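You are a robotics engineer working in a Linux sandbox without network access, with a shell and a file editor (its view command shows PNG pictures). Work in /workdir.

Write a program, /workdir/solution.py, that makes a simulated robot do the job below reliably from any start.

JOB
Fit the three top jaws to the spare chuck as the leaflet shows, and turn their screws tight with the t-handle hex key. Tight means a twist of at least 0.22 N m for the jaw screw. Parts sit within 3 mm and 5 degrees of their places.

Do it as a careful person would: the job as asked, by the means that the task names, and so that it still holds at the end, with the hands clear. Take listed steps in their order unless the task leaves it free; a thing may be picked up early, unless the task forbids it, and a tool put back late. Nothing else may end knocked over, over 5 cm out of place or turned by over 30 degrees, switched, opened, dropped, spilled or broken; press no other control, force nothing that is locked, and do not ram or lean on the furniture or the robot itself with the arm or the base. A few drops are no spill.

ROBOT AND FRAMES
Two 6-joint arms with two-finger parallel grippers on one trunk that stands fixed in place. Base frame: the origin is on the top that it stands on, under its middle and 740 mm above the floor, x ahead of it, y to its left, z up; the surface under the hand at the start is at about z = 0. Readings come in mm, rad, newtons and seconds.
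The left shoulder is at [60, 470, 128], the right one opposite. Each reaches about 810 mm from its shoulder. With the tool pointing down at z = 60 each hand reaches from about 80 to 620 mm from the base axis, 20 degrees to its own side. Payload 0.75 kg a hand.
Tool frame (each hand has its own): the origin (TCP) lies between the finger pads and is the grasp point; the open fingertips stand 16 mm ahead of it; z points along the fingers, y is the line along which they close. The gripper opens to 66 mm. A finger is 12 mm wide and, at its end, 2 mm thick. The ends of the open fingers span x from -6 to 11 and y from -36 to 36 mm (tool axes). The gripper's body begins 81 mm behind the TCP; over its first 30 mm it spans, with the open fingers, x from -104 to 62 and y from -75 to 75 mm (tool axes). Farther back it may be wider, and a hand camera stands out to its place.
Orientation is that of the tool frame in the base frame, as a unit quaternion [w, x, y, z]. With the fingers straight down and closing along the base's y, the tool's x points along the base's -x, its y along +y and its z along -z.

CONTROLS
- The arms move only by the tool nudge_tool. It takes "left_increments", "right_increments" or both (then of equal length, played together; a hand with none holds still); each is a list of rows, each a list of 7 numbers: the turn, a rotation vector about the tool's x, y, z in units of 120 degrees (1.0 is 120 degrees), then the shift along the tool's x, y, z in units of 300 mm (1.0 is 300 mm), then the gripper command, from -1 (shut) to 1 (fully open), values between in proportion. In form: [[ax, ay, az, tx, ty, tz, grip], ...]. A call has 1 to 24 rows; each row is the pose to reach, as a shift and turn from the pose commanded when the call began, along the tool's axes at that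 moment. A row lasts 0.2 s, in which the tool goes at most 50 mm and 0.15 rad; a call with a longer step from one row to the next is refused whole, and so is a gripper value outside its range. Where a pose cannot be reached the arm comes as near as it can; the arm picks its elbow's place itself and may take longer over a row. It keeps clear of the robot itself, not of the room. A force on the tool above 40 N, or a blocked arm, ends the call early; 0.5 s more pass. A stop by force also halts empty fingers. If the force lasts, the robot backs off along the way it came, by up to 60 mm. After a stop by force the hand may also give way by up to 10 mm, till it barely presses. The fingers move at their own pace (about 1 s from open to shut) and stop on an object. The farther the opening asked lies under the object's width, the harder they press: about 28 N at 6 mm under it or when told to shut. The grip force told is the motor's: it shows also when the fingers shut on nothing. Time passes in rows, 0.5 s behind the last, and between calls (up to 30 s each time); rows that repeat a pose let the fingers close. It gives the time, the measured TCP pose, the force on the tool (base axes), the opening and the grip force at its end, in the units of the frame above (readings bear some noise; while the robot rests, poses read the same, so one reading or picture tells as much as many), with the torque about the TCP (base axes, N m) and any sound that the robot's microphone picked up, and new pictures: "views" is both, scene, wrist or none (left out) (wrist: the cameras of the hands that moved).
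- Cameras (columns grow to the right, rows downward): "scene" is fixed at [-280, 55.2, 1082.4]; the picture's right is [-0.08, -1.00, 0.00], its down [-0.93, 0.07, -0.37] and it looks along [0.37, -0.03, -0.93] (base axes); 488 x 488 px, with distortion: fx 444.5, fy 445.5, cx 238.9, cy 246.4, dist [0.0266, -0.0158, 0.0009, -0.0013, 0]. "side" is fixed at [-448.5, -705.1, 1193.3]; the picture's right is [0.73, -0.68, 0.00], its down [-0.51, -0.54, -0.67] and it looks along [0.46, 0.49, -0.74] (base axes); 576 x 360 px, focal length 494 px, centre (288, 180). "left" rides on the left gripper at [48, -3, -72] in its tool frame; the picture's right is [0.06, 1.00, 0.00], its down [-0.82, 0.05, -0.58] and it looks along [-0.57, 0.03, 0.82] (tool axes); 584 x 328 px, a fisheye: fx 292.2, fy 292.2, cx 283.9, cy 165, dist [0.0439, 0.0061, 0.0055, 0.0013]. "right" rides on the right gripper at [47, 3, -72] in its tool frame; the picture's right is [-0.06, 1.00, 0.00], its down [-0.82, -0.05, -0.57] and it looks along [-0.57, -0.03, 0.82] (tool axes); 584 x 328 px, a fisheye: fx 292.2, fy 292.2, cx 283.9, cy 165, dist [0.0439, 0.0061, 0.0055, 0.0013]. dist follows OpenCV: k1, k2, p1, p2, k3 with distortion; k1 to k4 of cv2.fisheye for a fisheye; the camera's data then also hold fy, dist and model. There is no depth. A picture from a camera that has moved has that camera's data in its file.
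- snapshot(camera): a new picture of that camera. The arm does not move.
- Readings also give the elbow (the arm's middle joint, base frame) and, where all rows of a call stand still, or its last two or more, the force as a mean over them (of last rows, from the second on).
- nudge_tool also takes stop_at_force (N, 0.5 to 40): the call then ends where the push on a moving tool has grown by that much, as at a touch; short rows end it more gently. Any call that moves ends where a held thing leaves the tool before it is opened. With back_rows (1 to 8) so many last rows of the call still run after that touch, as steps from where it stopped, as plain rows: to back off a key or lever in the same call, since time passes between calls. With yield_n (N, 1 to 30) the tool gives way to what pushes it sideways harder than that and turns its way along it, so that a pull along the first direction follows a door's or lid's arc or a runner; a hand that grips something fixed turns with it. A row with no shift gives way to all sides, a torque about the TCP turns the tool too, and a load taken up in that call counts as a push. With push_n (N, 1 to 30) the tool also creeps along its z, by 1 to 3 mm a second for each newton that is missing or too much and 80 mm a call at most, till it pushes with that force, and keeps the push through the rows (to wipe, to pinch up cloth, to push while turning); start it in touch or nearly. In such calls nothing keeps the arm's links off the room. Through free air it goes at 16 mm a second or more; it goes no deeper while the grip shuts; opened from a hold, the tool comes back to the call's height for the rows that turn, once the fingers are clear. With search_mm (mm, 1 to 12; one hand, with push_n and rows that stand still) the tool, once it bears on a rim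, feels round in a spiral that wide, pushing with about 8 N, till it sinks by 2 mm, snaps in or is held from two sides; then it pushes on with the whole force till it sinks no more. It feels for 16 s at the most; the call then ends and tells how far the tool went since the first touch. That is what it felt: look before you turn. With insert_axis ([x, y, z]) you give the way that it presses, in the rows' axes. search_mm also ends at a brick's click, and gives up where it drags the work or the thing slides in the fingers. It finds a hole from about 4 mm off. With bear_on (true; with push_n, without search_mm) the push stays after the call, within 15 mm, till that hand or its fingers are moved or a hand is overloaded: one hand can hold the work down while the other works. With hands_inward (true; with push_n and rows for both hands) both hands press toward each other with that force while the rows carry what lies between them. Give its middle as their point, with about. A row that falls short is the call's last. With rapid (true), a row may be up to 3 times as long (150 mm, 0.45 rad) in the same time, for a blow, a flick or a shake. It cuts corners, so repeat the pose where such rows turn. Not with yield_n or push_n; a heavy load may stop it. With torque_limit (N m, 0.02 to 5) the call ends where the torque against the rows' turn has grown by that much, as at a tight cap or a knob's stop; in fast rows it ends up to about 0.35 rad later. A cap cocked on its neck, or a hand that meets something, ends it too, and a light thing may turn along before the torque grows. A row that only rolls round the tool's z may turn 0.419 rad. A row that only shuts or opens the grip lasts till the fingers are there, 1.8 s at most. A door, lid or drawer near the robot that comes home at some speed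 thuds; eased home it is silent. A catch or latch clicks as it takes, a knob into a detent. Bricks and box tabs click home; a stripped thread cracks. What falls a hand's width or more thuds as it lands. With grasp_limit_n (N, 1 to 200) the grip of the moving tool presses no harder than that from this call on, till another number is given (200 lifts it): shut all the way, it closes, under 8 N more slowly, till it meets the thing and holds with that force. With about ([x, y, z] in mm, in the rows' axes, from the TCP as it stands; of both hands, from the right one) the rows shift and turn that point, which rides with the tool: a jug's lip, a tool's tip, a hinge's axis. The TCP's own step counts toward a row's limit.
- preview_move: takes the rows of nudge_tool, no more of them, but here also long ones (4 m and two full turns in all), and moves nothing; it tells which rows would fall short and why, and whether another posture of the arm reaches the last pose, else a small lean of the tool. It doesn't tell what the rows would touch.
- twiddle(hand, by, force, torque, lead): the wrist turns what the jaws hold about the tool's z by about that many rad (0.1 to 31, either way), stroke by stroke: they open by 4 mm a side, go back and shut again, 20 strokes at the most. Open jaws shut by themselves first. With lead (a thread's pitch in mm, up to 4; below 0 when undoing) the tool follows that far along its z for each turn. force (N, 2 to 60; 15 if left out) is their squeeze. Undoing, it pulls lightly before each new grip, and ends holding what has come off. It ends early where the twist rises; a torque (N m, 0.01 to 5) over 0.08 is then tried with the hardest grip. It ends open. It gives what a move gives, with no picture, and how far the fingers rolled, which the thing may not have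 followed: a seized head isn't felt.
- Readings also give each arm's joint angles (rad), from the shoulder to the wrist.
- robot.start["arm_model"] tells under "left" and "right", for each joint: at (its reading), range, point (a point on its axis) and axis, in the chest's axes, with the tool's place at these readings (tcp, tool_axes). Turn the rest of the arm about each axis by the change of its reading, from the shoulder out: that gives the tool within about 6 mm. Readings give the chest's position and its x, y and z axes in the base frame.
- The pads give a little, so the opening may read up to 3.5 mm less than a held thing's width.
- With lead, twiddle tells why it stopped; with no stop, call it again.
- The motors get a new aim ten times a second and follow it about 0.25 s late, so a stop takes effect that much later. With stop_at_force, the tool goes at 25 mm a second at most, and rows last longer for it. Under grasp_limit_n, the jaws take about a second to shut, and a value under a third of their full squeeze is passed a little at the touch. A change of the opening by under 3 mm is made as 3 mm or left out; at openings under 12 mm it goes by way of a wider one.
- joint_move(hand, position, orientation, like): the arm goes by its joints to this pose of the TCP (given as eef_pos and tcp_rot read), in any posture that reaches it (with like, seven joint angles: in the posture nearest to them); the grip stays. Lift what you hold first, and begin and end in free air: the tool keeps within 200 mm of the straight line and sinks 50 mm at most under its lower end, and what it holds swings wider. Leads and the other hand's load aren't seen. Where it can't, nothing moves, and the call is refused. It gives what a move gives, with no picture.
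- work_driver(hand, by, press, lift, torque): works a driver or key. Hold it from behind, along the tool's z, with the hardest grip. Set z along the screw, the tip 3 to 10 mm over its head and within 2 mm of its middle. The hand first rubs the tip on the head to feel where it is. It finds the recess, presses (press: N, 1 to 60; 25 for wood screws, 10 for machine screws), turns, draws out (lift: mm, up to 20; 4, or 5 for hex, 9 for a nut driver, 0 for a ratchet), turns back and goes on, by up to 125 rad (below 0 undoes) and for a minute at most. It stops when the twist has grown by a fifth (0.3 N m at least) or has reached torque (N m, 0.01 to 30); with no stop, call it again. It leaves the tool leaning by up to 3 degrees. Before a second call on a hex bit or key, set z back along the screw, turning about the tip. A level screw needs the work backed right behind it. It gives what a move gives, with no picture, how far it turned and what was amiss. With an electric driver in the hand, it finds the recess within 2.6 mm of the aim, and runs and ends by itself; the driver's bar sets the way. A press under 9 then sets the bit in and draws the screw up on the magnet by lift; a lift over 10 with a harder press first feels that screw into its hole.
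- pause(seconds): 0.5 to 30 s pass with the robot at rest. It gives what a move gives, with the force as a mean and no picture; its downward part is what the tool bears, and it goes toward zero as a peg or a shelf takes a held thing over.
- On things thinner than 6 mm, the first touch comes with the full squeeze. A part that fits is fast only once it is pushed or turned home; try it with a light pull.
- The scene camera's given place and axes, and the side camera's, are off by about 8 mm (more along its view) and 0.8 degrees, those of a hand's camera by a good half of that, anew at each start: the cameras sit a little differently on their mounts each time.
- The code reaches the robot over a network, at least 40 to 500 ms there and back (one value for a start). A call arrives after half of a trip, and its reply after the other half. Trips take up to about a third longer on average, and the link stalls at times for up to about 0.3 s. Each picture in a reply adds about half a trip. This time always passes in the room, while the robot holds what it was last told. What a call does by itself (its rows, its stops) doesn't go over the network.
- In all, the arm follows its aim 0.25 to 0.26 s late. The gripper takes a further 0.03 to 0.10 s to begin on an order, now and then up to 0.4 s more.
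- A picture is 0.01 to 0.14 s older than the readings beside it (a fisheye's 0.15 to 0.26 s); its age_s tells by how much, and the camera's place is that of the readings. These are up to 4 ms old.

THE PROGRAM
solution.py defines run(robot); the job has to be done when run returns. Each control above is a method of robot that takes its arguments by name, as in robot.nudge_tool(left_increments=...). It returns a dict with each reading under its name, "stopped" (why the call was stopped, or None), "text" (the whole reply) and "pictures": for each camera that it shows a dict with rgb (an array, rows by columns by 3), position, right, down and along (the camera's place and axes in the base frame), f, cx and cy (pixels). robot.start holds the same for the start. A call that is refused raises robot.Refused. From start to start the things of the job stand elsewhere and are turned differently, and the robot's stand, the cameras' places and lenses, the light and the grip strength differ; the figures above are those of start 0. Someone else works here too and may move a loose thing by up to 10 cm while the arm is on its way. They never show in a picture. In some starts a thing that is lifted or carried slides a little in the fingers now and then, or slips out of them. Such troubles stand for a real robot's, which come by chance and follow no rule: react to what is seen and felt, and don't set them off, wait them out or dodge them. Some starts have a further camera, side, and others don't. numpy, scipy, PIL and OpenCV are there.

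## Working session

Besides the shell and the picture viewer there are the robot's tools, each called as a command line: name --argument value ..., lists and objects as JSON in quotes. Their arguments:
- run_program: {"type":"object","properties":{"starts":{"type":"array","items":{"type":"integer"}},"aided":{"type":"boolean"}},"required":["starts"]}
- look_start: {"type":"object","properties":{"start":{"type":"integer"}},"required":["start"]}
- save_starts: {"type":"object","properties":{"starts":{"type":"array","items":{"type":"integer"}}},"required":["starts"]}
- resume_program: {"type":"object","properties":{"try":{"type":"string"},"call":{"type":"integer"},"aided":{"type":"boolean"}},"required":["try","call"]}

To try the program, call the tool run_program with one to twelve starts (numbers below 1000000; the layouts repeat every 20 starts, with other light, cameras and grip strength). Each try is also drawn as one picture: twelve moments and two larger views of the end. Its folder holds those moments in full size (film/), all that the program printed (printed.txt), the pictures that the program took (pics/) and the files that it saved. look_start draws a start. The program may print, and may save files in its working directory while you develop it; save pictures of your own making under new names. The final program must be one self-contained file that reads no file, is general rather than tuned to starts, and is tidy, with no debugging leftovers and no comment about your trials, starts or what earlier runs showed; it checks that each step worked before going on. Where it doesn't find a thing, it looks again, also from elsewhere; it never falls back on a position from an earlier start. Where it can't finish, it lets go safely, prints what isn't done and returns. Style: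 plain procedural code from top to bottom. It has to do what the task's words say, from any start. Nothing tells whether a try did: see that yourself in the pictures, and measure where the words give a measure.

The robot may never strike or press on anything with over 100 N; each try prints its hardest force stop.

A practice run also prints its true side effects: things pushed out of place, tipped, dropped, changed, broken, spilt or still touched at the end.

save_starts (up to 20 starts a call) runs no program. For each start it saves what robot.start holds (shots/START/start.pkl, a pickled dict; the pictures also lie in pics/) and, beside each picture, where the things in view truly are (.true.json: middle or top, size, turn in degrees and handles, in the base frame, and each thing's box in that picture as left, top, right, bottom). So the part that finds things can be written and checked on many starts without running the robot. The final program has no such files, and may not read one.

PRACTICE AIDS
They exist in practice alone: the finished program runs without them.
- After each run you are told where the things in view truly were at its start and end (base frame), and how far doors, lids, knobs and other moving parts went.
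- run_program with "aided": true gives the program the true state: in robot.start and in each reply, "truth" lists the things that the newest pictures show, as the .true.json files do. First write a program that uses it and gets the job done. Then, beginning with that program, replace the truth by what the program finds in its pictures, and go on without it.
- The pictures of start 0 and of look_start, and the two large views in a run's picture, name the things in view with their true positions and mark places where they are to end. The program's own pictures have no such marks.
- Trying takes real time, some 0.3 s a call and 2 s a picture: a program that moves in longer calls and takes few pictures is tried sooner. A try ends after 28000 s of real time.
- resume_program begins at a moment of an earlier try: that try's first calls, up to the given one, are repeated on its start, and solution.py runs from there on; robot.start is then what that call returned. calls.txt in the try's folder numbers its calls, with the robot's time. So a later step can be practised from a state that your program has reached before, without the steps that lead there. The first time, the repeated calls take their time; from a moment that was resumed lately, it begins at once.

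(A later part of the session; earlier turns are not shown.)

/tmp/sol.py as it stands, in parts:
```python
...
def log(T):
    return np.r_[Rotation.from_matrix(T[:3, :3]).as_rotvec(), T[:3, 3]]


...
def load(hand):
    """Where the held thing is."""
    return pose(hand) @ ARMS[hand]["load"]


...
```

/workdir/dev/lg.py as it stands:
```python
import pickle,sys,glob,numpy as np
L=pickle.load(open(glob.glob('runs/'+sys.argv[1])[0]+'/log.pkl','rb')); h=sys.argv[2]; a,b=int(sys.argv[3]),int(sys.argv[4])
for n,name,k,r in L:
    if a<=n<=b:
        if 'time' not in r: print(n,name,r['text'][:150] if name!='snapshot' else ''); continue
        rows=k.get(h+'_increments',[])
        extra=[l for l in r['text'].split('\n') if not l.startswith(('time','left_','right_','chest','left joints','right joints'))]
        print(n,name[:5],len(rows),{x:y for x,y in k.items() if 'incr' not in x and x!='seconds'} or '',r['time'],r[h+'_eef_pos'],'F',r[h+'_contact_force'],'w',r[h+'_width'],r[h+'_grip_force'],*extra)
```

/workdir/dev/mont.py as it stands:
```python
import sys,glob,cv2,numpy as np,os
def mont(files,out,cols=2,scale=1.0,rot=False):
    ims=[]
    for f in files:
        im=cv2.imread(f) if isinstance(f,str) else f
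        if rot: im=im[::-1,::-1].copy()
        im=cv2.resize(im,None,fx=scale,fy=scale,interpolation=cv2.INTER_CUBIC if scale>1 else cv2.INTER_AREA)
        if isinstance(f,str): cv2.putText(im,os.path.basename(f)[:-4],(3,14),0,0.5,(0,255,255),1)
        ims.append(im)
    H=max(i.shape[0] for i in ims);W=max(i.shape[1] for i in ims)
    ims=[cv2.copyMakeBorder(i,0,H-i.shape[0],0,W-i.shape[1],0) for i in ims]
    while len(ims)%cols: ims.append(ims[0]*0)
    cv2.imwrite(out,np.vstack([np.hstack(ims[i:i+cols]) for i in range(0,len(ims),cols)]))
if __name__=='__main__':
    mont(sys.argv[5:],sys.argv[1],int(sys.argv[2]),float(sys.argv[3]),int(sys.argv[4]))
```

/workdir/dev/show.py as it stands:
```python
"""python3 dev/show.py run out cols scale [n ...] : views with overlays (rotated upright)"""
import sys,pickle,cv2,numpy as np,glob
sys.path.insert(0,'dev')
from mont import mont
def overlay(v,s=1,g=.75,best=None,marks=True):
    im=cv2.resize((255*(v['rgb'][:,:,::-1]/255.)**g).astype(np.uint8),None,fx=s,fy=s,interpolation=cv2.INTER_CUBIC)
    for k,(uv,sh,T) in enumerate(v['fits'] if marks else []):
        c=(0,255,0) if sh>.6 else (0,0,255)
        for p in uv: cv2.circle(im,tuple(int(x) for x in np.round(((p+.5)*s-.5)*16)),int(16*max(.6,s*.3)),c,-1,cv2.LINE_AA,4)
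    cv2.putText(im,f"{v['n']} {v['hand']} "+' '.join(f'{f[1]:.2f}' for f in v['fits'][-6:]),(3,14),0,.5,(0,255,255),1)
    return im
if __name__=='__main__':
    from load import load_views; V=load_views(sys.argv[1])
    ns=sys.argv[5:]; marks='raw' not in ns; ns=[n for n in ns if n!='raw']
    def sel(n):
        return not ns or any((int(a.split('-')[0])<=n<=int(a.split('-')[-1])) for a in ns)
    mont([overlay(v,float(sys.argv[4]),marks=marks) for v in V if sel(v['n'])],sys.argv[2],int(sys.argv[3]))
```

```bash
cd /workdir; for s in 2 14; do echo "=== $s"; grep -v "^ \|^Trace" runs/025_start$s/dev.txt | cut -c1-170 | head -70; done; for s in 1 3 5 11; do echo "=== $s"; grep -E "  in |home|drawn|pushed|see_nut|checkpoint nut" runs/025_start$s/dev.txt | cut -d']' -f2- | tr -d '\n' | sed 's/checkpoint nut./\n/g' | tr -s ' '; done; python3 dev/lg.py 025_start4 left 108 114;  python3 dev/lg.py 025_start6 left 108 116
```

```text
=== 2
[0 0s] PUSH 3
[55 113s] chuck (161.7,101.1,78.3 yaw -60.6 lean 0.0) [-0.7  0.1  0.2  0.9 -1.2 -1.2] [-1.4  0.  -0.1  2.8  0.9 -0.2]
[55 113s] checkpoint cal
[60 113s] nut_grips [20, 27, 33, 38, 10]
[114 204s] choose_grip ('(-0.8,162.9,-1.6 yaw 160.1 lean 0.0)', 20, 0)
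[124 224s] pick False
[125 224s] choose_grip ('(55.9,276.7,-0.9 yaw 27.0 lean 0.0)', 20, 0)
[140 252s] pick [('(58.3,277.1,0.3 yaw 27.2 lean 0.0)', 11.4, '(-7.5,0.3,25.6 yaw -0.2 lean 160.1)')]
[147 264s] corner [-6.7 -3.  21.6] (-8.3,-0.0,24.0 yaw 0.2 lean 160.8) (161.7,101.1,78.3 yaw 179.4 lean 0.0)
[151 268s] corner [-5.7 -2.6  4.4] (-8.3,-0.1,24.1 yaw 0.3 lean 160.8) (161.7,101.1,78.3 yaw 179.4 lean 0.0)
[153 271s]   settled [-2.6 -2.1  4. ]
[154 274s]   touch [ 0.9 -1.7  4.6]
[155 277s]   drawn [ 1.8 -0.7  1.7]
[159 280s] corner [-5.9 -0.4  2. ] (-8.3,-0.1,24.1 yaw 0.4 lean 160.7) (161.7,101.1,78.3 yaw 179.4 lean 0.0)
[161 284s]   settled [-3.6 -2.2  3.5]
[162 286s]   touch [ 1.  -2.1  4.2]
[163 289s]   drawn [ 2.3 -0.7  1.6]
[167 292s] corner [-6.  -0.7  2. ] (-8.3,-0.1,24.1 yaw 0.4 lean 160.7) (161.7,101.1,78.3 yaw 179.4 lean 0.0)
[169 296s]   settled [-3.5 -2.6  3.8]
[170 298s]   touch [ 1.5 -2.9  4.8]
[171 301s]   drawn [ 2.4 -0.9  1.9]
[175 305s] corner [-5.4 -1.3  3.1] (-8.3,-0.1,24.1 yaw 0.5 lean 160.7) (161.7,101.1,78.3 yaw 179.4 lean 0.0)
[177 309s]   settled [-3.3 -1.6  4.1]
[178 311s]   touch [ 1.6 -2.8  4.1]
[179 314s]   drawn [ 1.9 -0.8  1.7]
[183 317s] corner [-5.6 -0.4  1.9] (-8.3,-0.1,24.0 yaw 0.5 lean 160.7) (161.7,101.1,78.3 yaw 179.4 lean 0.0)
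[185 321s]   settled [-3.5 -1.9  4.5]
[186 323s]   touch [ 1.8 -3.   4.6]
[187 326s]   drawn [ 2.9 -1.   1.8]
[191 330s] corner [-6.2 -0.8  2.5] (-8.3,-0.1,24.1 yaw 0.5 lean 160.6) (161.7,101.1,78.3 yaw 179.4 lean 0.0)
[193 333s]   settled [-4.2 -3.   4.6]
[194 336s]   touch [ 1.2 -2.5  5. ]
[195 339s]   drawn [ 2.3 -1.1  1.6]
[196 342s]   in [ 3.1 -0.9  1.5]
[200 346s] corner [-6.3 -1.3  2.1] (-8.4,-0.1,23.7 yaw 0.4 lean 160.5) (161.7,101.1,78.3 yaw 179.4 lean 0.0)
[202 350s]   settled [-3.4 -3.6  5.5]
[203 352s]   touch [ 1.4 -2.6  5.5]
[204 355s]   drawn [ 3.1 -0.7  2.4]
[205 358s] Traceback (most recent call last):
<run_path>.Failed: nut

=== 14
[0 0s] PUSH 3
[62 130s] chuck (156.8,48.6,78.3 yaw -60.7 lean 0.0) [-0.7  0.  -0.1 -0.3 -0.7 -0.4] [ 0.3  1.1 -0.7 -2.6  3.2  0.3]
[62 130s] checkpoint cal
[68 130s] nut_grips [20, 27, 33, 38]
[81 155s] choose_grip ('(9.2,257.2,-0.8 yaw 7.6 lean 0.0)', 20, 0)
[97 183s] pick [('(10.6,258.3,-0.2 yaw 8.3 lean 0.0)', 11.2, '(-8.3,0.3,24.3 yaw -0.2 lean 160.8)')]
[104 194s] corner [-8.1 -3.2 18.1] (-7.6,0.2,25.4 yaw 0.1 lean 160.1) (156.8,48.6,78.3 yaw 179.3 lean 0.0)
[108 198s] corner [-5.  -2.6  3.6] (-7.6,0.2,25.3 yaw 0.1 lean 160.0) (156.8,48.6,78.9 yaw 179.3 lean 0.2)
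[110 202s]   settled [-2.6 -2.6  4.4]
[111 204s]   touch [ 1.5 -2.6  5.2]
[112 207s]   drawn [ 1.9 -2.4  3. ]
[116 210s] corner [-5.4 -2.3  5.7] (-7.7,0.2,25.2 yaw 0.4 lean 159.8) (157.0,48.5,78.9 yaw 179.3 lean 0.4)
[118 214s]   settled [-3.6 -1.8  3.7]
[119 216s]   touch [ 1.7 -2.6  4.1]
[120 219s]   drawn [1.5 0.3 0.3]
[121 223s]   in [ 2.3  0.1 -0.1]
[125 226s] corner [-7.7 -0.2 -0. ] (-7.6,-0.1,25.3 yaw 0.4 lean 159.8) (157.1,48.5,79.4 yaw 179.4 lean 0.5)
[127 230s]   settled [-3.1 -3.1  5.1]
[128 232s]   touch [ 1.2 -3.4  4.2]
[129 235s]   drawn [ 1.6 -2.2  1.7]
[133 238s] corner [-5.3 -2.5  3.2] (-7.8,0.2,25.2 yaw 0.2 lean 159.8) (157.1,48.4,79.1 yaw 179.2 lean 0.5)
[135 242s]   settled [-3.4 -1.8  4.6]
[136 244s]   touch [ 1.4 -4.   3.8]
[137 247s]   drawn [ 3.1 -0.2  0.5]
[138 251s]   in [ 4.  -0.2  0.1]
[139 255s]   home [16.  -0.4 -0. ]
[144 267s] pushed [29.4 -0.2  0.9]
[147 270s] see_nut 0.67 [29.3 -0.3  0.2] [128.1 111.5  67.6]
[148 272s] checkpoint nut0
[153 272s] nut_grips [20, 27, 33, 38, 10]
[155 272s] choose_grip ('(-7.3,179.6,-1.8 yaw 160.9 lean 0.0)', 20, 0)
[174 309s] pick [('(-5.8,182.6,-0.4 yaw 161.5 lean 0.0)', 11.2, '(-8.8,0.2,25.1 yaw -0.1 lean 160.8)')]
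[181 321s] corner [-6.6 -3.4 18.9] (-9.1,0.3,24.8 yaw -0.3 lean 161.0) (156.8,48.6,78.3 yaw -60.7 lean 0.0)
[185 325s] corner [-6.4 -2.9  3.7] (-9.0,0.3,24.9 yaw -0.4 lean 160.9) (156.6,48.5,78.8 yaw -60.8 lean 0.1)
[187 329s]   settled [-3.3 -2.4  4.6]
[188 331s]   touch [ 2.3 -2.2  4.5]
[189 334s]   drawn [ 1.3  0.3 -1. ]
[190 337s]   in [ 3.6  0.1 -1.2]
[191 341s]   home [15.1 -0.7  0.3]
[196 353s] pushed [30.1 -0.3  2.1]
[199 356s] see_nut 0.64 [29.2 -0.4  0.3] [89.9 77.7 46.6]
[200 358s] checkpoint nut1
[205 358s] nut_grips [20, 27, 33, 38, 10]
[206 358s] choose_grip ('(-2.6,115.1,-0.4 yaw 16.4 lean 0.0)', 20, 0)
[221 384s] pick [('(-1.4,116.6,-0.3 yaw 17.9 lean 0.0)', 11.2, '(-8.6,0.1,24.8 yaw -0.2 lean 160.5)')]
[223 388s]   STOP nudge_tool stopped in row 10 (left hand): the held thing left the tool; the commanded pose is now the measured one
[223 388s] Traceback (most recent call last):
<run_path>.Slipped

=== 1
 drawn [2.5 0.3 0.7] in [3.6 0.2 0.5] home [15.7 0.3 0.2] pushed [30.2 0.6 0.8] see_nut 0.67 [29.5 -0. 0.4] [90.9 75.1 46. ] 
 drawn [2.6 0.4 0.7] in [6.1 0.3 0.9] home [16.5 0.4 0.3] pushed [29.2 -0.1 0.4] see_nut 0.59 [29.3 0.4 -0. ] [97.9 81. 49.5] 
 drawn [ 2.4 0.9 -3. ] drawn [ 2.9 0.4 -0.5] in [ 5.2 0.4 -0.5] home [14.1 0.7 -0.2] pushed [30.3 -0. 1.4] see_nut 0.59 [29.3 0. 0.2] [102.6 86.3 53.9] 
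 home (0.1,0.1,1.6 yaw -0.1 lean 0.2)=== 3
 drawn [ 3. -0.2 1.3] in [ 4.4 -0. 1.3] home [13.4 -0.1 1.4] pushed [31.8 -0.6 2.6] see_nut 0.7 [29.5 0.2 0.3] [62. 56. 34.8] 
 drawn [1.1 0.8 0.1] in [4.1 0.5 0.1] home [16.5 -0.4 0.8] pushed [29.6 -0.3 0.6] see_nut 0.66 [29.9 0. 1.3] [63.4 56.2 34.4] 
 drawn [3.7 0.1 0.7] in [5.6 0.4 0.3] home [13.4 0.4 0.3] pushed [31.8 -0.5 2.1] see_nut 0.59 [29.3 0.1 -0.1] [63.7 56.1 34.2] 
=== 5
 drawn [2.8 0.3 0.5] in [3.8 0.5 0.3] home [13.3 -0.1 0.2] pushed [31.6 0.4 1.6] see_nut 0.68 [29. 0.2 -0.1] [73.5 63.5 38.8] 
 drawn [ 1.3 0.6 -1.5] in [ 4.8 0.2 -1.5] home [15.7 0.1 -0.9] pushed [29.8 -1. -0.3] see_nut 0.56 [29.2 -0.2 0.1] [107.3 92.9 56.6] 
 drawn [ 2.3 0.7 -3.2] drawn [ 2.7 0.6 -0.4] in [ 3.9 0.8 -0.8] home [12.4 0.5 0. ] pushed [30.4 0.7 0.9] see_nut 0.59 [29.5 0.1 0.3] [105.6 91.8 54. ] 
 home (1.2,-0.1,2.1 yaw -0.1 lean 0.2)=== 11
 drawn [-0.2 5.2 -3.9] drawn [ 2.3 -1.3 4.9] drawn [ 2.9 -0.2 1.1] in [ 3.8 -0.2 0.7] home [16.2 0.1 1.1] pushed [31.2 0.1 2.5] see_nut 0.64 [29.3 -0.2 0. ] [133.2 108.7 64.3] 
 drawn [ 1.3 0.8 -0.1] in [5.2 0.3 0.1] home [12.8 0. 0.4] pushed [30.9 -1.1 1.5] see_nut 0.62 [29. -0.1 -0.1] [65.7 52.1 28.1] 
 drawn [ 3.2 1. -0.3] in [ 4.3 0.9 -0.4] home [12.3 0.9 -0.3] pushed [30.5 0.5 1.4] see_nut 0.67 [29.6 -0.2 0.4] [64. 51. 28.1] 
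108 pause 0  174.4 [42.5, -4.3, 110.0] F [0.9, -0.9, 1.7] w 11.3 33.0
109 snapshot 
110 preview_move every row is in reach
111 nudge 4  176.6 [42.9, -3.8, 103.8] F [0.2, -0.2, -0.2] w 11.3 32.9 left hand out of reach, approached as far as the arm can: row 3 (row 3: the arm would meet the robot's body; short by 6.0 mm and 0.0 rad)
112 pause 0  177.9 [42.8, -3.6, 103.4] F [0.5, -0.5, 1.0] w 11.3 33.2
113 snapshot 
114 preview_move left hand would fall short: row 1 (row 1: the arm would meet the robot's body; short by 11.0 mm and 0.017 rad; another posture of the arm reaches the 
108 pause 0  138.9 [-0.1, 118.8, 44.6] F [-1.0, 0.7, -3.8] w 11.6 20.6
109 snapshot 
110 preview_move every row is in reach
111 nudge 11  141.9 [-3.4, 123.4, 180.7] F [-0.1, -0.6, -2.7] w 11.6 20.9
112 nudge 14  145.2 [40.4, 3.4, 183.8] F [-0.7, 7.1, -2.5] w 11.6 21.1
113 nudge 7  147.2 [42.0, 0.4, 116.7] F [1.1, -1.1, 4.6] w 11.6 21.2
114 pause 0  148.3 [42.2, 0.5, 115.6] F [1.6, -0.7, 3.1] w 11.6 20.7
115 snapshot 
116 preview_move left hand would fall short: row 1 (row 1: the arm would meet the robot's body; short by 10.0 mm and 0.017 rad; another posture of the arm reaches the 
```

```bash
cd /workdir; grep -v "^ \|^Trace" runs/025_start11/dev.txt | cut -c1-170 | tail -62; python3 dev/lg.py 025_start14 left 216 223; python3 dev/show.py 025_start2 v/a.png 2 1.3 145-160; python3 dev/show.py 025_start11 v/b.png 3 1 505-570
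```

```text
[319 419s] checkpoint jaw0
[323 419s] jaw_grips [(180, 10), (180, 20), (180, 28), (0, 10)]
[324 419s] choose_grip ('(169.1,153.2,0.9 yaw 25.8 lean 0.0)', 10, 180)
[343 444s] pick [('(169.1,153.6,0.3 yaw 26.2 lean 0.0)', 29.7, '(-1.0,-0.1,23.4 yaw 179.8 lean 169.4)')]
[349 454s] jaw at (-0.1,-0.8,46.5 yaw -0.5 lean 0.8) (153.1,-50.5,78.9 yaw -59.9 lean 0.3) (-0.2,0.1,22.9 yaw 180.0 lean 169.6)
[352 457s] jaw at (0.7,0.2,13.1 yaw -0.2 lean 0.2) (152.7,-50.5,79.0 yaw -60.0 lean 0.3) (-0.3,0.1,22.9 yaw 180.0 lean 169.6)
[355 459s] jaw at (0.1,0.6,5.2 yaw -0.2 lean 0.2) (152.9,-50.5,78.6 yaw -59.9 lean 0.0) (-0.3,0.1,22.9 yaw 179.9 lean 169.7)
[356 461s] lower (0.1,0.6,5.2 yaw -0.2 lean 0.2) (0.5,-0.1,0.2 yaw -0.3 lean 0.2)
[358 462s] jaw pressed (0.3,-0.0,0.2 yaw -0.1 lean 0.2)
[362 467s] jaw sits 0.71 (0.2,-0.2,0.1 yaw -0.4 lean 0.1)
[362 467s] checkpoint jaw1
[371 467s] jaw_grips [(180, 10), (180, 20), (180, 0), (0, 10), (0, 0), (180, 28), (180, 10), (0, 20), (0, 10)]
[372 467s] choose_grip ('(232.6,86.3,1.3 yaw 7.5 lean 0.0)', 10, 0)
[387 488s] pick [('(231.8,86.9,-0.0 yaw 7.2 lean 0.0)', 29.7, '(-4.2,-0.1,21.0 yaw -0.2 lean 170.0)')]
[393 496s] jaw at (-0.7,-0.5,50.1 yaw -0.5 lean 0.4) (153.5,-50.8,78.4 yaw 60.0 lean 0.2) (-4.3,-0.0,20.8 yaw 0.1 lean 169.8)
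[396 499s] jaw at (-0.5,-0.9,14.8 yaw 0.1 lean 0.2) (153.2,-50.5,78.3 yaw 60.1 lean 0.6) (-4.3,-0.0,20.8 yaw 0.1 lean 169.7)
[399 501s] jaw at (0.1,-0.3,7.8 yaw 0.1 lean 0.3) (153.2,-50.6,78.4 yaw 60.2 lean 0.6) (-4.3,-0.0,20.8 yaw 0.1 lean 169.8)
[401 504s] lower (0.6,-0.3,5.5 yaw -0.1 lean 0.1) (-1.6,-1.8,2.7 yaw 0.1 lean 0.8)
[409 513s] lower (0.1,0.4,5.1 yaw 0.1 lean 0.2) (-1.2,-0.7,2.9 yaw 0.2 lean 0.4)
[414 518s] lower (0.5,0.1,5.6 yaw 0.0 lean 0.2) (-0.3,-0.9,3.2 yaw 0.0 lean 0.5)
[422 527s] lower (-0.8,0.5,6.6 yaw 0.2 lean 0.1) (-0.5,-0.2,0.3 yaw 0.1 lean 0.6)
[424 528s] jaw pressed (-0.6,-0.2,0.2 yaw 0.3 lean 0.6)
[428 532s] jaw sits 0.72 (-0.6,0.3,0.0 yaw 0.0 lean 0.4)
[428 532s] checkpoint jaw2
[433 538s] grip 270 (-3.4,0.0,37.3 yaw 0.0 lean 180.0)
[439 544s] choose_grip ('(44.4,-291.1,6.7 yaw 180.0 lean 0.0)', 0, 0)
[452 559s] pick [('(43.3,-291.2,9.1 yaw -177.1 lean 0.0)', 13.4, '(-2.8,0.0,37.7 yaw -0.0 lean 178.6)')]
[458 567s] jawed 0.88 (153.5,-50.9,78.6 yaw -179.6 lean 0.2)
[458 567s] screw (-2.9,0.0,37.7 yaw -0.0 lean 177.9) (-1.9,1.0,45.3 yaw 0.2 lean 0.9)
[463 572s] jawed 0.85 (153.6,-51.2,78.9 yaw -179.7 lean 0.1)
[463 572s] screw (-2.9,0.1,37.7 yaw -0.0 lean 178.1) (-0.7,0.0,30.7 yaw -0.0 lean 0.2)
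[467 578s] lower (0.0,-0.5,14.4 yaw 0.1 lean 0.2) (-0.0,0.2,-2.6 yaw 0.2 lean 0.2)
[471 582s] jawed 0.83 (153.9,-51.1,78.9 yaw -179.6 lean 0.1)
[471 582s] stands 0.86 (0.1,-0.4,2.6 yaw 0.0 lean 0.7)
[471 582s] checkpoint screw0
[472 582s] grip 255 (-3.4,0.0,37.3 yaw 0.0 lean 180.0)
[473 582s] choose_grip ('(44.4,-245.9,6.3 yaw 180.0 lean 0.0)', 0, 0)
[487 600s] pick [('(43.3,-246.4,8.5 yaw -176.1 lean 0.0)', 13.4, '(-3.2,0.1,37.6 yaw 0.3 lean 178.6)')]
[493 609s] jawed 0.85 (153.9,-50.6,78.2 yaw -59.8 lean 0.3)
[493 609s] screw (-2.8,0.1,37.8 yaw 0.3 lean 179.6) (-0.0,-0.2,46.3 yaw 0.2 lean 1.2)
[496 611s] jawed 0.87 (153.8,-50.8,78.3 yaw -59.9 lean 0.1)
[496 611s] screw (-3.4,0.2,37.4 yaw 0.3 lean 178.3) (-0.8,0.6,30.8 yaw 0.0 lean 1.4)
[501 619s] lower (0.0,-0.1,15.0 yaw 0.0 lean 0.0) (-0.7,-0.2,-2.0 yaw 0.0 lean 0.2)
[505 623s] jawed 0.85 (154.1,-50.9,78.5 yaw -59.6 lean 0.5)
[505 623s] stands 0.58 (0.5,-0.1,4.6 yaw 0.0 lean 1.4)
[505 623s] checkpoint screw1
[506 623s] grip 255 (-1.0,0.0,38.4 yaw 0.0 lean 170.0)
[516 623s] choose_grip None
[516 623s] pick False
[526 623s] choose_grip None
[526 623s] pick False
[536 623s] choose_grip None
[536 623s] pick False
[546 623s] choose_grip None
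[546 623s] pick False
[556 623s] choose_grip None
[556 623s] pick False
[566 623s] choose_grip None
[566 623s] pick False
[566 623s] Traceback (most recent call last):
<run_path>.Failed: a screw could not be stood in its jaw

216 nudge 4  378.0 [-3.1, 117.0, 26.4] F [0.4, -1.3, 2.3] w 29.1 0.1
217 nudge 2  379.3 [-3.5, 117.0, 25.1] F [0.3, 4.6, 1.2] w 29.1 0.1
218 nudge 2  381.0 [-4.2, 115.8, 25.3] F [0.3, 2.0, 1.8] w 11.2 33.0
219 nudge 4  382.6 [-4.9, 116.8, 36.7] F [0.1, 0.9, -3.8] w 11.2 32.9
220 pause 0  384.0 [-4.9, 116.5, 37.2] F [0.0, -0.4, -2.5] w 11.2 33.1
221 snapshot 
222 preview_move every row is in reach
223 nudge 11  387.9 [-5.4, 115.5, 152.7] F [0.8, 0.4, -2.3] w 0.0 25.7 stopped in row 10 (left hand): the held thing left the tool; the commanded pose is now the measured one
```

View /workdir/v/a.png

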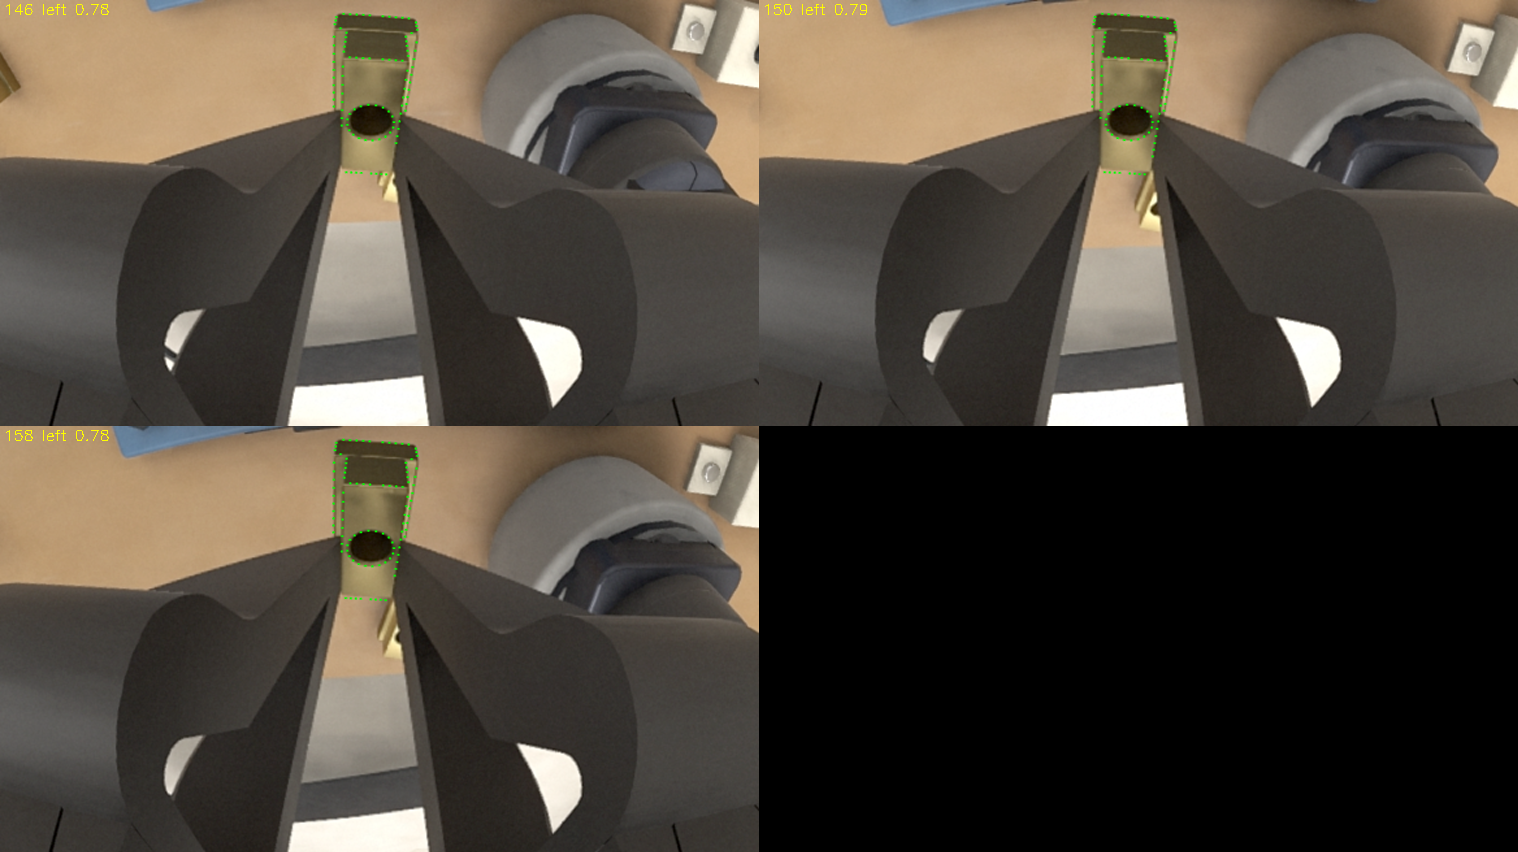

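View /workdir/v/b.png

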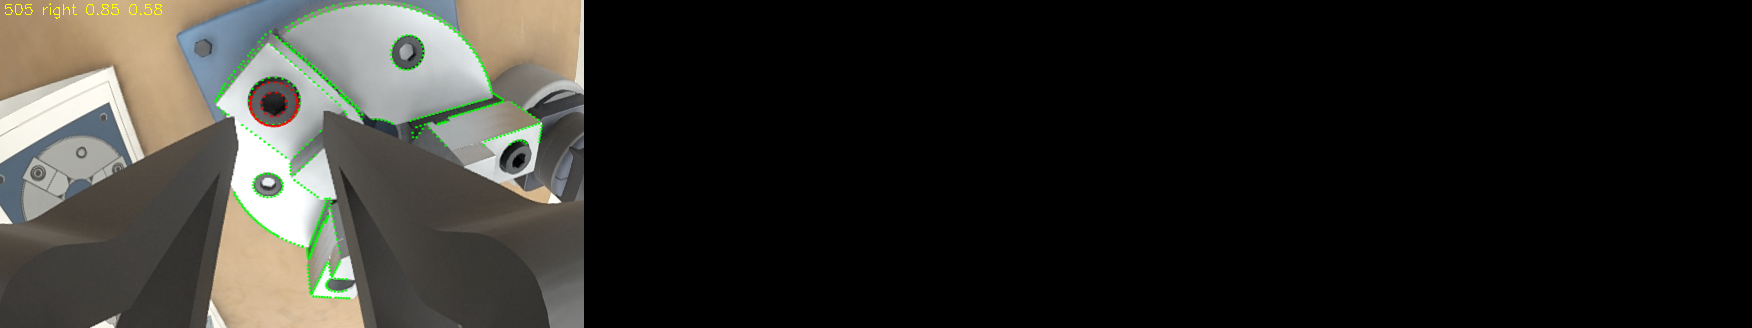

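```bash
cd /workdir; python3 - <<'EOF'
import pickle
L=pickle.load(open('runs/025_start11/log.pkl','rb'))
for n,name,k,r in L[504:516]: print(n,name,len(k.get('right_increments',[])),r['text'][:260])
L=pickle.load(open('runs/025_start6/log.pkl','rb'))
for n,name,k,r in L[48:56]+L[-1:]: print(n,name,len(k.get('left_increments',[])),r['text'][:360])
EOF
for s in 3 1 5; do echo == $s; grep PUSH runs/025_start$s/dev.txt; grep -E "^\[[0-9]* [0-9]*s\]     \[|stroke|down|twists|key held" runs/025_start$s/dev.txt | python3 -c "
import sys,re
for l in sys.stdin:
    l=l.split('] ',1)[1].rstrip()
    if l.startswith('down'): print(l[5:22].split(' yaw')[0],end=' | ')
    elif l.startswith('    '):
        m=re.findall(r'-?\d+\.?\d*',l); print(f'z{m[4]} F{m[7]} t{m[8]} l{m[10]}',end=' | '); w=m[9]
    elif l.startswith('stroke'): print(w,l[7:])
    else: print(l)
"; done
```

```text
505 snapshot 0 taken
506 preview_move 8 every row is in reach
507 preview_move 9 right hand would fall short: row 8, 9 (row 8: the arm would meet the robot's body; short by 11.0 mm and 0.0 rad; no clear posture reaches the last pose from here; it does with the tool turned by [-0.524, 0.017, -0.07] rad about the base axes)
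508 preview_move 19 right hand would fall short: row 18, 19 (row 18: the arm would meet the robot's body; short by 13.0 mm and 0.0 rad; no clear posture reaches the last pose from here; it does with the tool turned by [-0.524, 0.017, -0.07] rad about the base axes)
509 preview_move 9 right hand would fall short: row 9 (row 9: the arm would meet the robot's body; short by 9.0 mm and 0.0 rad; no clear posture reaches the last pose from here; it does with the tool turned by [-0.192, -0.175, -0.035] rad about the base axes)
510 preview_move 19 right hand would fall short: row 19 (row 19: the arm would meet the robot's body; short by 10.0 mm and 0.0 rad; no clear posture reaches the last pose from here; it does with the tool turned by [-0.192, -0.175, -0.035] rad about the base axes)
511 preview_move 9 right hand would fall short: row 8, 9 (row 8: the arm would meet the robot's body; short by 30.0 mm and 0.0 rad; no clear posture reaches the last pose from here; it does with the tool turned by [-0.524, 0.035, -0.052] rad about the base axes)
512 preview_move 19 right hand would fall short: row 18, 19 (row 18: the arm would meet the robot's body; short by 29.0 mm and 0.0 rad; no clear posture reaches the last pose from here; it does with the tool turned by [-0.524, 0.035, -0.052] rad about the base axes)
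513 preview_move 9 right hand would fall short: row 8, 9 (row 8: the arm would meet the robot's body; short by 19.0 mm and 0.0 rad; no clear posture reaches the last pose from here; it does with the tool turned by [-0.384, -0.349, 0.0] rad about the base axes)
514 preview_move 19 right hand would fall short: row 18, 19 (row 18: the arm would meet the robot's body; short by 17.0 mm and 0.0 rad; no clear posture reaches the last pose from here; it does with the tool turned by [-0.384, -0.349, 0.0] rad about the base axes)
515 preview_move 9 right hand would fall short: row 9 (row 9: the arm would meet the robot's body; short by 21.0 mm and 0.0 rad; no clear posture reaches the last pose from here; it does with the tool turned by [-0.192, -0.175, 0.0] rad about the base axes)
516 preview_move 19 right hand would fall short: row 19 (row 19: the arm would meet the robot's body; short by 22.0 mm and 0.0 rad; no clear posture reaches the last pose from here; it does with the tool turned by [-0.192, -0.175, 0.0] rad about the base axes)
49 preview_move 9 left hand would fall short: row 7, 8 (row 7: the arm would meet the robot's body; short by 41.0 mm and 0.0 rad; another posture of the arm reaches the last pose)
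50 preview_move 19 left hand would fall short: row 17, 18 (row 17: the arm would meet the robot's body; short by 44.0 mm and 0.0 rad; another posture of the arm reaches the last pose)
51 preview_move 9 left hand would fall short: row 8 (row 8: the arm would meet the robot's body; short by 5.0 mm and 0.0 rad; another posture of the arm reaches the last pose)
52 preview_move 19 every row is in reach
53 preview_move 9 every row is in reach
54 preview_move 9 every row is in reach
55 preview_move 9 left hand would fall short: row 6, 7, 8, 9 (row 6: the arm would meet the robot's body; short by 22.0 mm and 0.122 rad; another posture of the arm reaches the last pose)
56 preview_move 19 left hand would fall short: row 16, 17, 18, 19 (row 16: the arm would meet the robot's body; short by 18.0 mm and 0.0 rad; another posture of the arm reaches the last pose)
116 preview_move 2 left hand would fall short: row 1 (row 1: the arm would meet the robot's body; short by 10.0 mm and 0.017 rad; another posture of the arm reaches the last pose)
== 3
[0 0s] PUSH 3
key held 14.0 (0.1,-0.2,77.3 yaw 179.9 lean 180.0)
(0.6,1.7,30.8 | z30.8 F5.1 t0.02 l0.1 | z26.5 F5.6 t0.07 l0.5 | z25.4 F10.5 t0.04 l0.4 | z24.7 F12.9 t0.02 l0.4 | 13.8 False False
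(0.1,1.2,28.4 | z24.5 F13.7 t0.05 l0.6 | z24.3 F1.2 t0.03 l0.0 | z23.6 F11.9 t0.04 l0.5 | z23.1 F5.5 t0.03 l0.4 | 13.8 False False
(0.7,-0.4,26.5 ya | z24.2 F4.1 t0.02 l0.3 | z23.9 F7.7 t0.01 l0.4 | z23.4 F8.2 t0.03 l0.3 | z22.9 F11.4 t-0.01 l0.4 | 13.6 False False
(0.7,-0.5,27.5 ya | z22.7 F5.2 t0.04 l0.9 | z22.6 F2.7 t0.06 l1.1 | z22.9 F-1.2 t0.03 l1.1 | twists [0.02, 0.0, 0.24, 0.4, 0.44, 0.49, 0.5] 13.8
13.6 True True
(0.6,1.9,31.4 | z29.4 F5.2 t0.01 l0.5 | z24.4 F6.0 t0.01 l0.2 | z24.2 F-1.5 t0.07 l0.3 | z23.5 F0.7 t0.0 l0.1 | 13.6 False False
(0.3,0.3,31.2 | z31.2 F3.4 t0.02 l1.5 | z31.1 F3.7 t0.0 l1.8 | z30.9 F1.2 t-0.02 l1.8 | z25.9 F3.8 t0.03 l1.9 | 13.6 False False
(0.4,2.4,32.3 | z32. F-1.5 t0.01 l0.7 | z30.3 F13.3 t0.03 l1.0 | z29.8 F3.4 t0.03 l1.0 | z29.5 F10.2 t0.07 l0.9 | 13.4 False False
(0.6,2.7,29.7 | z27.9 F10.4 t0.02 l0.3 | z27.8 F6.7 t0.01 l0.2 | z23.1 F9.1 t0.0 l0.0 | z22.3 F1.3 t0.02 l0.3 | 13.1 False False
(0.1,0.7,25.1 | z22.7 F7.1 t0.02 l1.2 | z22.5 F9.0 t0.06 l1.3 | z22.1 F5.9 t0.01 l1.3 | z21.9 F6.6 t0.04 l1.5 | 13.0 False False
(0.7,2.5,27.6 | z21.3 F-0.4 t0.23 l0.4 | twists [0.22, 0.29, 0.31, 0.34, 0.42, 0.38, 0.45, 0.5, 0.5] 13.0
13.0 True True
key held 13.8 (0.2,-0.5,76.6 yaw -0.1 lean 179.7)
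(0.5,-0.8,29.8 ya | z28.2 F12.1 t0.0 l0.9 | z27.9 F-0.3 t0.01 l0.6 | z23.1 F7.4 t0.02 l0.5 | z22.3 F5.0 t0.05 l0.6 | 13.8 False False
(0.2,-0.9,28.6 ya | z26.9 F8.7 t0.04 l0.1 | z22. F14.0 t0.04 l0.3 | z21.4 F-2.4 t0.01 l0.3 | z20.8 F13.4 t0.05 l0.3 | 13.8 False False
(0.5,-0.5,26.1 ya | z26.2 F1.0 t0.0 l1.3 | z26.2 F7.8 t0.01 l1.3 | z24.2 F2.9 t-0.01 l1.6 | z19.7 F6.1 t0.06 l1.6 | 13.6 False False
(0.5,-2.7,27.5 ya | z24.6 F6.7 t0.04 l1.0 | z20.4 F8.1 t0.04 l0.7 | z20.1 F3.8 t0.03 l0.6 | z18.8 F14.6 t0.03 l1.1 | 13.3 False False
(0.3,-0.9,25.9 ya | z24.8 F10.2 t0.01 l0.6 | z24.9 F3.8 t0.01 l0.7 | z24.5 F5.1 t0.02 l0.7 | z24.4 F3.2 t0.01 l0.9 | 13.2 False False
(0.4,-1.2,29.4 ya | z29.3 F-1.3 t-0.01 l1.3 | z29.6 F-0.5 t0.02 l1.6 | z29.4 F7.5 t0.0 l1.9 | z28.9 F9.6 t0.01 l2.1 | 13.2 False False
(0.2,-2.3,28.2 ya | z27.8 F5.5 t0.01 l0.6 | z27.1 F1.8 t0.02 l0.4 | z26.8 F0.5 t-0.03 l0.2 | z26.5 F3.5 t-0.01 l0.3 | 12.9 False False
(0.7,-1.2,25.4 ya | z22.8 F3.1 t0.04 l1.0 | z22.4 F-0.6 t0.04 l0.8 | z22.3 F3.4 t0.0 l0.4 | z22. F3.9 t0.01 l0.3 | 12.9 False False
(0.8,-0.9,24.9 ya | z22.2 F7.7 t0.04 l0.9 | z22.2 F3.5 t-0.01 l0.7 | z22.1 F5.1 t0.06 l0.8 | z22.2 F5.4 t0.05 l0.8 | 12.8 False False
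(0.6,-0.5,24.9 ya | z22.2 F5.8 t0.0 l0.6 | z22.2 F5.5 t0.0 l0.6 | z21.9 F6.1 t0.01 l0.5 | z21.9 F9.3 t0.02 l0.2 | 12.8 False False
(-0.5,-0.7,24.4 y | z21.3 F8.7 t0.02 l0.5 | z21.6 F4.6 t0.02 l0.7 | z21. F0.6 t-0.01 l0.6 | z21.4 F6.0 t0.01 l0.5 | 12.8 False False
(0.5,-0.5,25.5 ya | z19.8 F0.1 t0.0 l0.6 | z12.3 F-0.1 t0.0 l0.6 | z-1.5 F5.2 t0.17 l1.6 | z-1.3 F-1.9 t0.06 l2.5 | twists [0.06, 0.1, 0.1, 0.15, 0.16, 0.11, 0.18, 0.2, 0.2, 0.17, 0.16, 0.16, 0.19, 0.17] 12.7
12.8 True False
== 1
[0 0s] PUSH 3
key held 13.7 (0.6,0.4,77.0 yaw -180.0 lean 179.7)
(1.3,0.1,31.0 | z30.6 F3.4 t0.03 l0.9 | z30.2 F3.5 t0.01 l1.4 | z29.9 F4.3 t0.02 l1.5 | z28.6 F1.9 t0.01 l1.7 | 13.7 False False
(-0.4,1.4,31.1 ya | z31.3 F7.5 t0.02 l0.7 | z31.2 F1.3 t-0.01 l0.7 | z31. F0.8 t0.04 l1.1 | z30.6 F11.1 t0.01 l1.5 | 13.2 False False
(0.6,2.0,31.2 | z31. F6.0 t0.02 l0.8 | z30.9 F13.7 t0.03 l1.3 | z30.6 F4.6 t0.01 l1.2 | z30.9 F2.7 t0.0 l0.7 | 13.0 False False
(1.0,1.3,30.6 | z24.2 F4.8 t0.05 l0.2 | z23.8 F6.0 t0.03 l0.6 | z22.7 F4.9 t0.05 l0.4 | z22.3 F9.0 t0.01 l0.4 | 12.6 False False
(0.6,0.8,29.3 | z29.4 F0.1 t0.01 l0.9 | z29.2 F2.3 t0.0 l1.1 | z29.1 F1.1 t-0.03 l0.9 | z26.9 F2.6 t0.02 l1.2 | 12.6 False False
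(0.6,2.7,29.6 | z27.8 F7.7 t0.02 l0.5 | z27.5 F0.5 t-0.02 l0.3 | z27.2 F4.2 t0.0 l0.4 | z22.2 F0.3 t0.05 l0.5 | 12.4 False False
(0.4,2.7,28.0 | z26.5 F1.8 t0.05 l0.4 | z26. F11.7 t0.08 l0.4 | z24.4 F1.2 t0.01 l0.2 | z22.8 F7.8 t0.05 l0.4 | 12.0 False False
(0.0,0.5,28.4 | z28.5 F3.1 t-0.02 l0.7 | z28.7 F-0.2 t0.02 l1.0 | z28.6 F4.6 t0.02 l1.1 | z26.4 F1.9 t0.01 l1.2 | 10.9 False False
(-0.2,2.4,28.2 ya | z24.5 F7.0 t0.05 l0.9 | z24.1 F5.9 t0.27 l0.6 | twists [0.3, 0.32, 0.31, 0.32, 0.36, 0.32, 0.34, 0.31, 0.35, 0.37, 0.38, 0.37, 0.39, 0.4] 10.9
10.9 True True
(-0.3,0.1,27.8 ya | z25.1 F-0.5 t0.01 l0.6 | z25.2 F7.6 t0.03 l0.7 | z24.7 F7.6 t0.07 l0.5 | z23.8 F-1.3 t-0.01 l0.5 | 9.2 False False
(-0.2,1.0,30.3 ya | z24.4 F0.8 t0.04 l1.6 | z24. F0.2 t0.04 l1.8 | z23.5 F6.2 t0.05 l2.5 | z23.1 F12.2 t0.03 l2.2 | 9.2 False False
(-0.2,1.5,26.6 ya | z22.5 F4.8 t0.02 l0.6 | z22.1 F10.2 t0.02 l0.6 | z21.7 F0.9 t0.0 l0.6 | z21.1 F12.7 t0.05 l0.7 | 9.0 False False
(0.2,1.8,28.7 | z21.9 F11.5 t0.06 l1.3 | z21.3 F-0.9 t0.01 l1.5 | twists [0.11, 0.27, 0.32, 0.34, 0.35, 0.38, 0.44, 0.46, 0.49, 0.53] 9.0
9.0 True True
key held 14.3 (-0.1,0.3,77.2 yaw -0.0 lean 179.8)
(-0.4,-0.0,30.7 y | z30.6 F5.3 t0.02 l1.1 | z30.8 F4.8 t0.03 l1.0 | z29.2 F5.6 t0.0 l1.3 | z24.1 F3.6 t0.02 l1.4 | 13.0 False False
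(0.2,-0.9,27.5 ya | z24.1 F13.6 t0.05 l0.7 | z23.9 F-1.7 t0.01 l0.5 | z23. F8.2 t0.01 l0.7 | z22.5 F6.0 t0.0 l0.5 | 12.6 False False
(0.8,0.2,27.1 | z23.4 F3.4 t0.03 l0.6 | z23. F4.2 t0.04 l0.8 | z22.6 F9.7 t0.02 l0.9 | z22.2 F1.4 t0.01 l0.9 | 12.6 False False
(0.0,-2.1,27.6 ya | z25.1 F13.9 t0.02 l0.4 | z25.3 F0.9 t0.01 l0.4 | z24.7 F4.5 t0.02 l0.2 | z24.3 F2.2 t0.06 l0.2 | 12.4 False False
(0.6,-0.6,26.2 ya | z26.3 F3.6 t0.04 l0.7 | z26.3 F6.2 t0.06 l0.7 | z25.2 F4.3 t0.18 l0.4 | z25. F-1.9 t0.03 l0.4 | twists [0.01, 0.01, 0.25, 0.57, 0.59] 12.4
12.4 True True
(1.2,-2.2,29.7 ya | z29.1 F-1.5 t0.02 l0.1 | z29. F4.3 t0.04 l0.2 | z28.8 F11.5 t0.02 l0.1 | z28.6 F-0.2 t-0.01 l0.3 | 12.0 False False
(-0.5,-1.3,26.7 y | z26.7 F1.7 t0.0 l0.5 | z23.8 F1.9 t-0.01 l0.5 | twists [0.03, 0.25, 0.55, 0.65] 12.0
12.0 True True
key held 13.9 (0.0,0.2,76.8 yaw -179.6 lean 179.7)
== 5
[0 0s] PUSH 1
key held 14.1 (0.4,-0.1,77.2 yaw -180.0 lean 179.8)
(0.3,1.7,31.9 | z32. F0.2 t0.01 l0.7 | z32.1 F4.5 t0.0 l1.0 | z32.1 F0.5 t0.01 l0.6 | z30.7 F0.6 t0.05 l1.0 | 14.1 False False
(1.3,0.6,32.0 | z31.8 F4.3 t0.03 l0.8 | z31.9 F-0.7 t-0.01 l0.8 | z31.9 F3.7 t-0.02 l1.0 | z30.2 F4.0 t0.01 l1.0 | 14.1 False False
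(1.2,2.5,31.1 | z31.3 F-1.4 t0.01 l0.2 | z31.2 F-2.6 t0.06 l0.2 | z30.7 F0.7 t0.02 l0.2 | z29.8 F-0.1 t0.0 l0.5 | 14.0 False False
(1.0,4.5,30.1 | z29.9 F5.0 t0.02 l0.4 | z29.7 F6.8 t0.02 l0.5 | z29.8 F3.7 t0.02 l0.5 | z29.6 F1.3 t0.01 l0.7 | 13.9 False False
(-0.5,1.0,22.4 ya | z22. F4.9 t0.04 l0.4 | z21.5 F3.6 t-0.01 l0.8 | z20.9 F2.1 t0.04 l0.9 | z20.8 F2.1 t0.01 l0.9 | 13.7 False False
(0.8,1.2,24.6 | z24.2 F-1.6 t0.0 l0.4 | z24. F5.3 t0.0 l0.4 | z23.7 F4.8 t0.04 l0.4 | z23.2 F6.2 t0.05 l0.5 | 13.7 False False
(1.2,-0.1,24.3 ya | z22.9 F7.3 t0.04 l0.0 | z22.5 F7.6 t0.01 l0.0 | z22. F2.3 t0.0 l0.2 | z21.7 F4.2 t0.01 l0.1 | 13.4 False False
(1.4,-0.5,23.1 ya | z22.5 F3.6 t0.1 l0.2 | z22.3 F-1.8 t0.02 l0.5 | twists [-0.01, 0.14, 0.43, 0.5, 0.52] 13.9
13.4 True True
(-0.1,0.5,31.4 ya | z30.3 F4.2 t0.02 l0.4 | z28.2 F-1.4 t-0.02 l0.3 | z26.2 F3.1 t0.03 l0.3 | z24.4 F5.3 t0.03 l0.6 | 14.3 False False
(-0.5,0.1,25.6 ya | z22.9 F-3.2 t0.02 l0.4 | z22.4 F0.0 t0.03 l0.6 | z22. F1.4 t0.03 l0.5 | z21.7 F3.4 t0.0 l0.5 | 14.1 False False
(-0.0,0.1,27.1 ya | z22.8 F3.5 t-0.01 l0.2 | z22.3 F7.1 t0.04 l0.2 | z21.8 F9.4 t0.01 l0.1 | z21.1 F5.9 t0.03 l0.1 | 14.1 False False
(-1.2,0.2,26.3 ya | z21.7 F-0.2 t0.05 l0.2 | z21.5 F5.4 t0.02 l0.6 | z21.4 F-2.6 t0.02 l0.5 | twists [0.01, 0.28, 0.3, 0.29, 0.39, 0.4, 0.42, 0.43, 0.44, 0.46, 0.49, 0.55] 14.8
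14.1 True True
key held 14.0 (-0.1,-0.4,76.4 yaw 0.2 lean 179.9)
(1.1,-1.7,29.5 ya | z29.6 F11.6 t0.03 l0.2 | z29.1 F4.2 t0.03 l0.1 | z28.7 F12.6 t0.0 l0.2 | z27.8 F9.2 t0.05 l0.2 | 13.9 False False
(1.4,-1.5,29.3 ya | z29. F2.0 t0.04 l0.5 | z28.9 F9.8 t0.02 l0.7 | z28.4 F-1.4 t0.01 l0.5 | z28.3 F1.7 t0.06 l0.3 | 13.9 False False
(0.5,-0.7,27.3 ya | z25.8 F0.0 t0.02 l0.2 | z24.8 F1.5 t0.05 l0.1 | z23.1 F3.0 t0.04 l0.1 | z22.3 F2.6 t0.03 l0.1 | 13.7 False False
(0.9,-0.4,25.6 ya | z23.5 F1.6 t0.02 l0.1 | z23.1 F4.7 t0.05 l0.1 | z22.8 F2.6 t0.03 l0.3 | z22.2 F4.9 t0.01 l0.4 | 13.9 False False
(0.6,-0.0,24.2 ya | z21.5 F4.0 t0.05 l0.2 | z20.5 F-1.0 t0.0 l0.1 | z20.4 F0.2 t0.03 l0.1 | z20. F2.2 t0.0 l0.1 | twists [0.02, 0.11, 0.31, 0.37, 0.45, 0.51, 0.49] 14.1
13.7 True True
(0.1,0.4,28.2 | z28.2 F-1.0 t-0.01 l1.0 | z26.7 F7.7 t0.03 l1.3 | z26.9 F-1.1 t0.01 l1.3 | z26.7 F0.4 t-0.01 l1.3 | 13.6 False False
(0.5,-1.3,27.4 ya | z27.3 F4.2 t0.03 l0.5 | z27.1 F5.2 t0.0 l0.7 | z26.7 F0.7 t0.01 l0.7 | z26.6 F-0.1 t0.05 l0.5 | 13.4 False False
(0.1,-1.7,26.5 ya | z25.9 F-1.6 t0.0 l0.2 | twists [0.16, 0.42, 0.51, 0.59] 14.0
13.4 True True
key held 14.6 (0.1,-0.5,76.5 yaw 0.1 lean 179.9)
```

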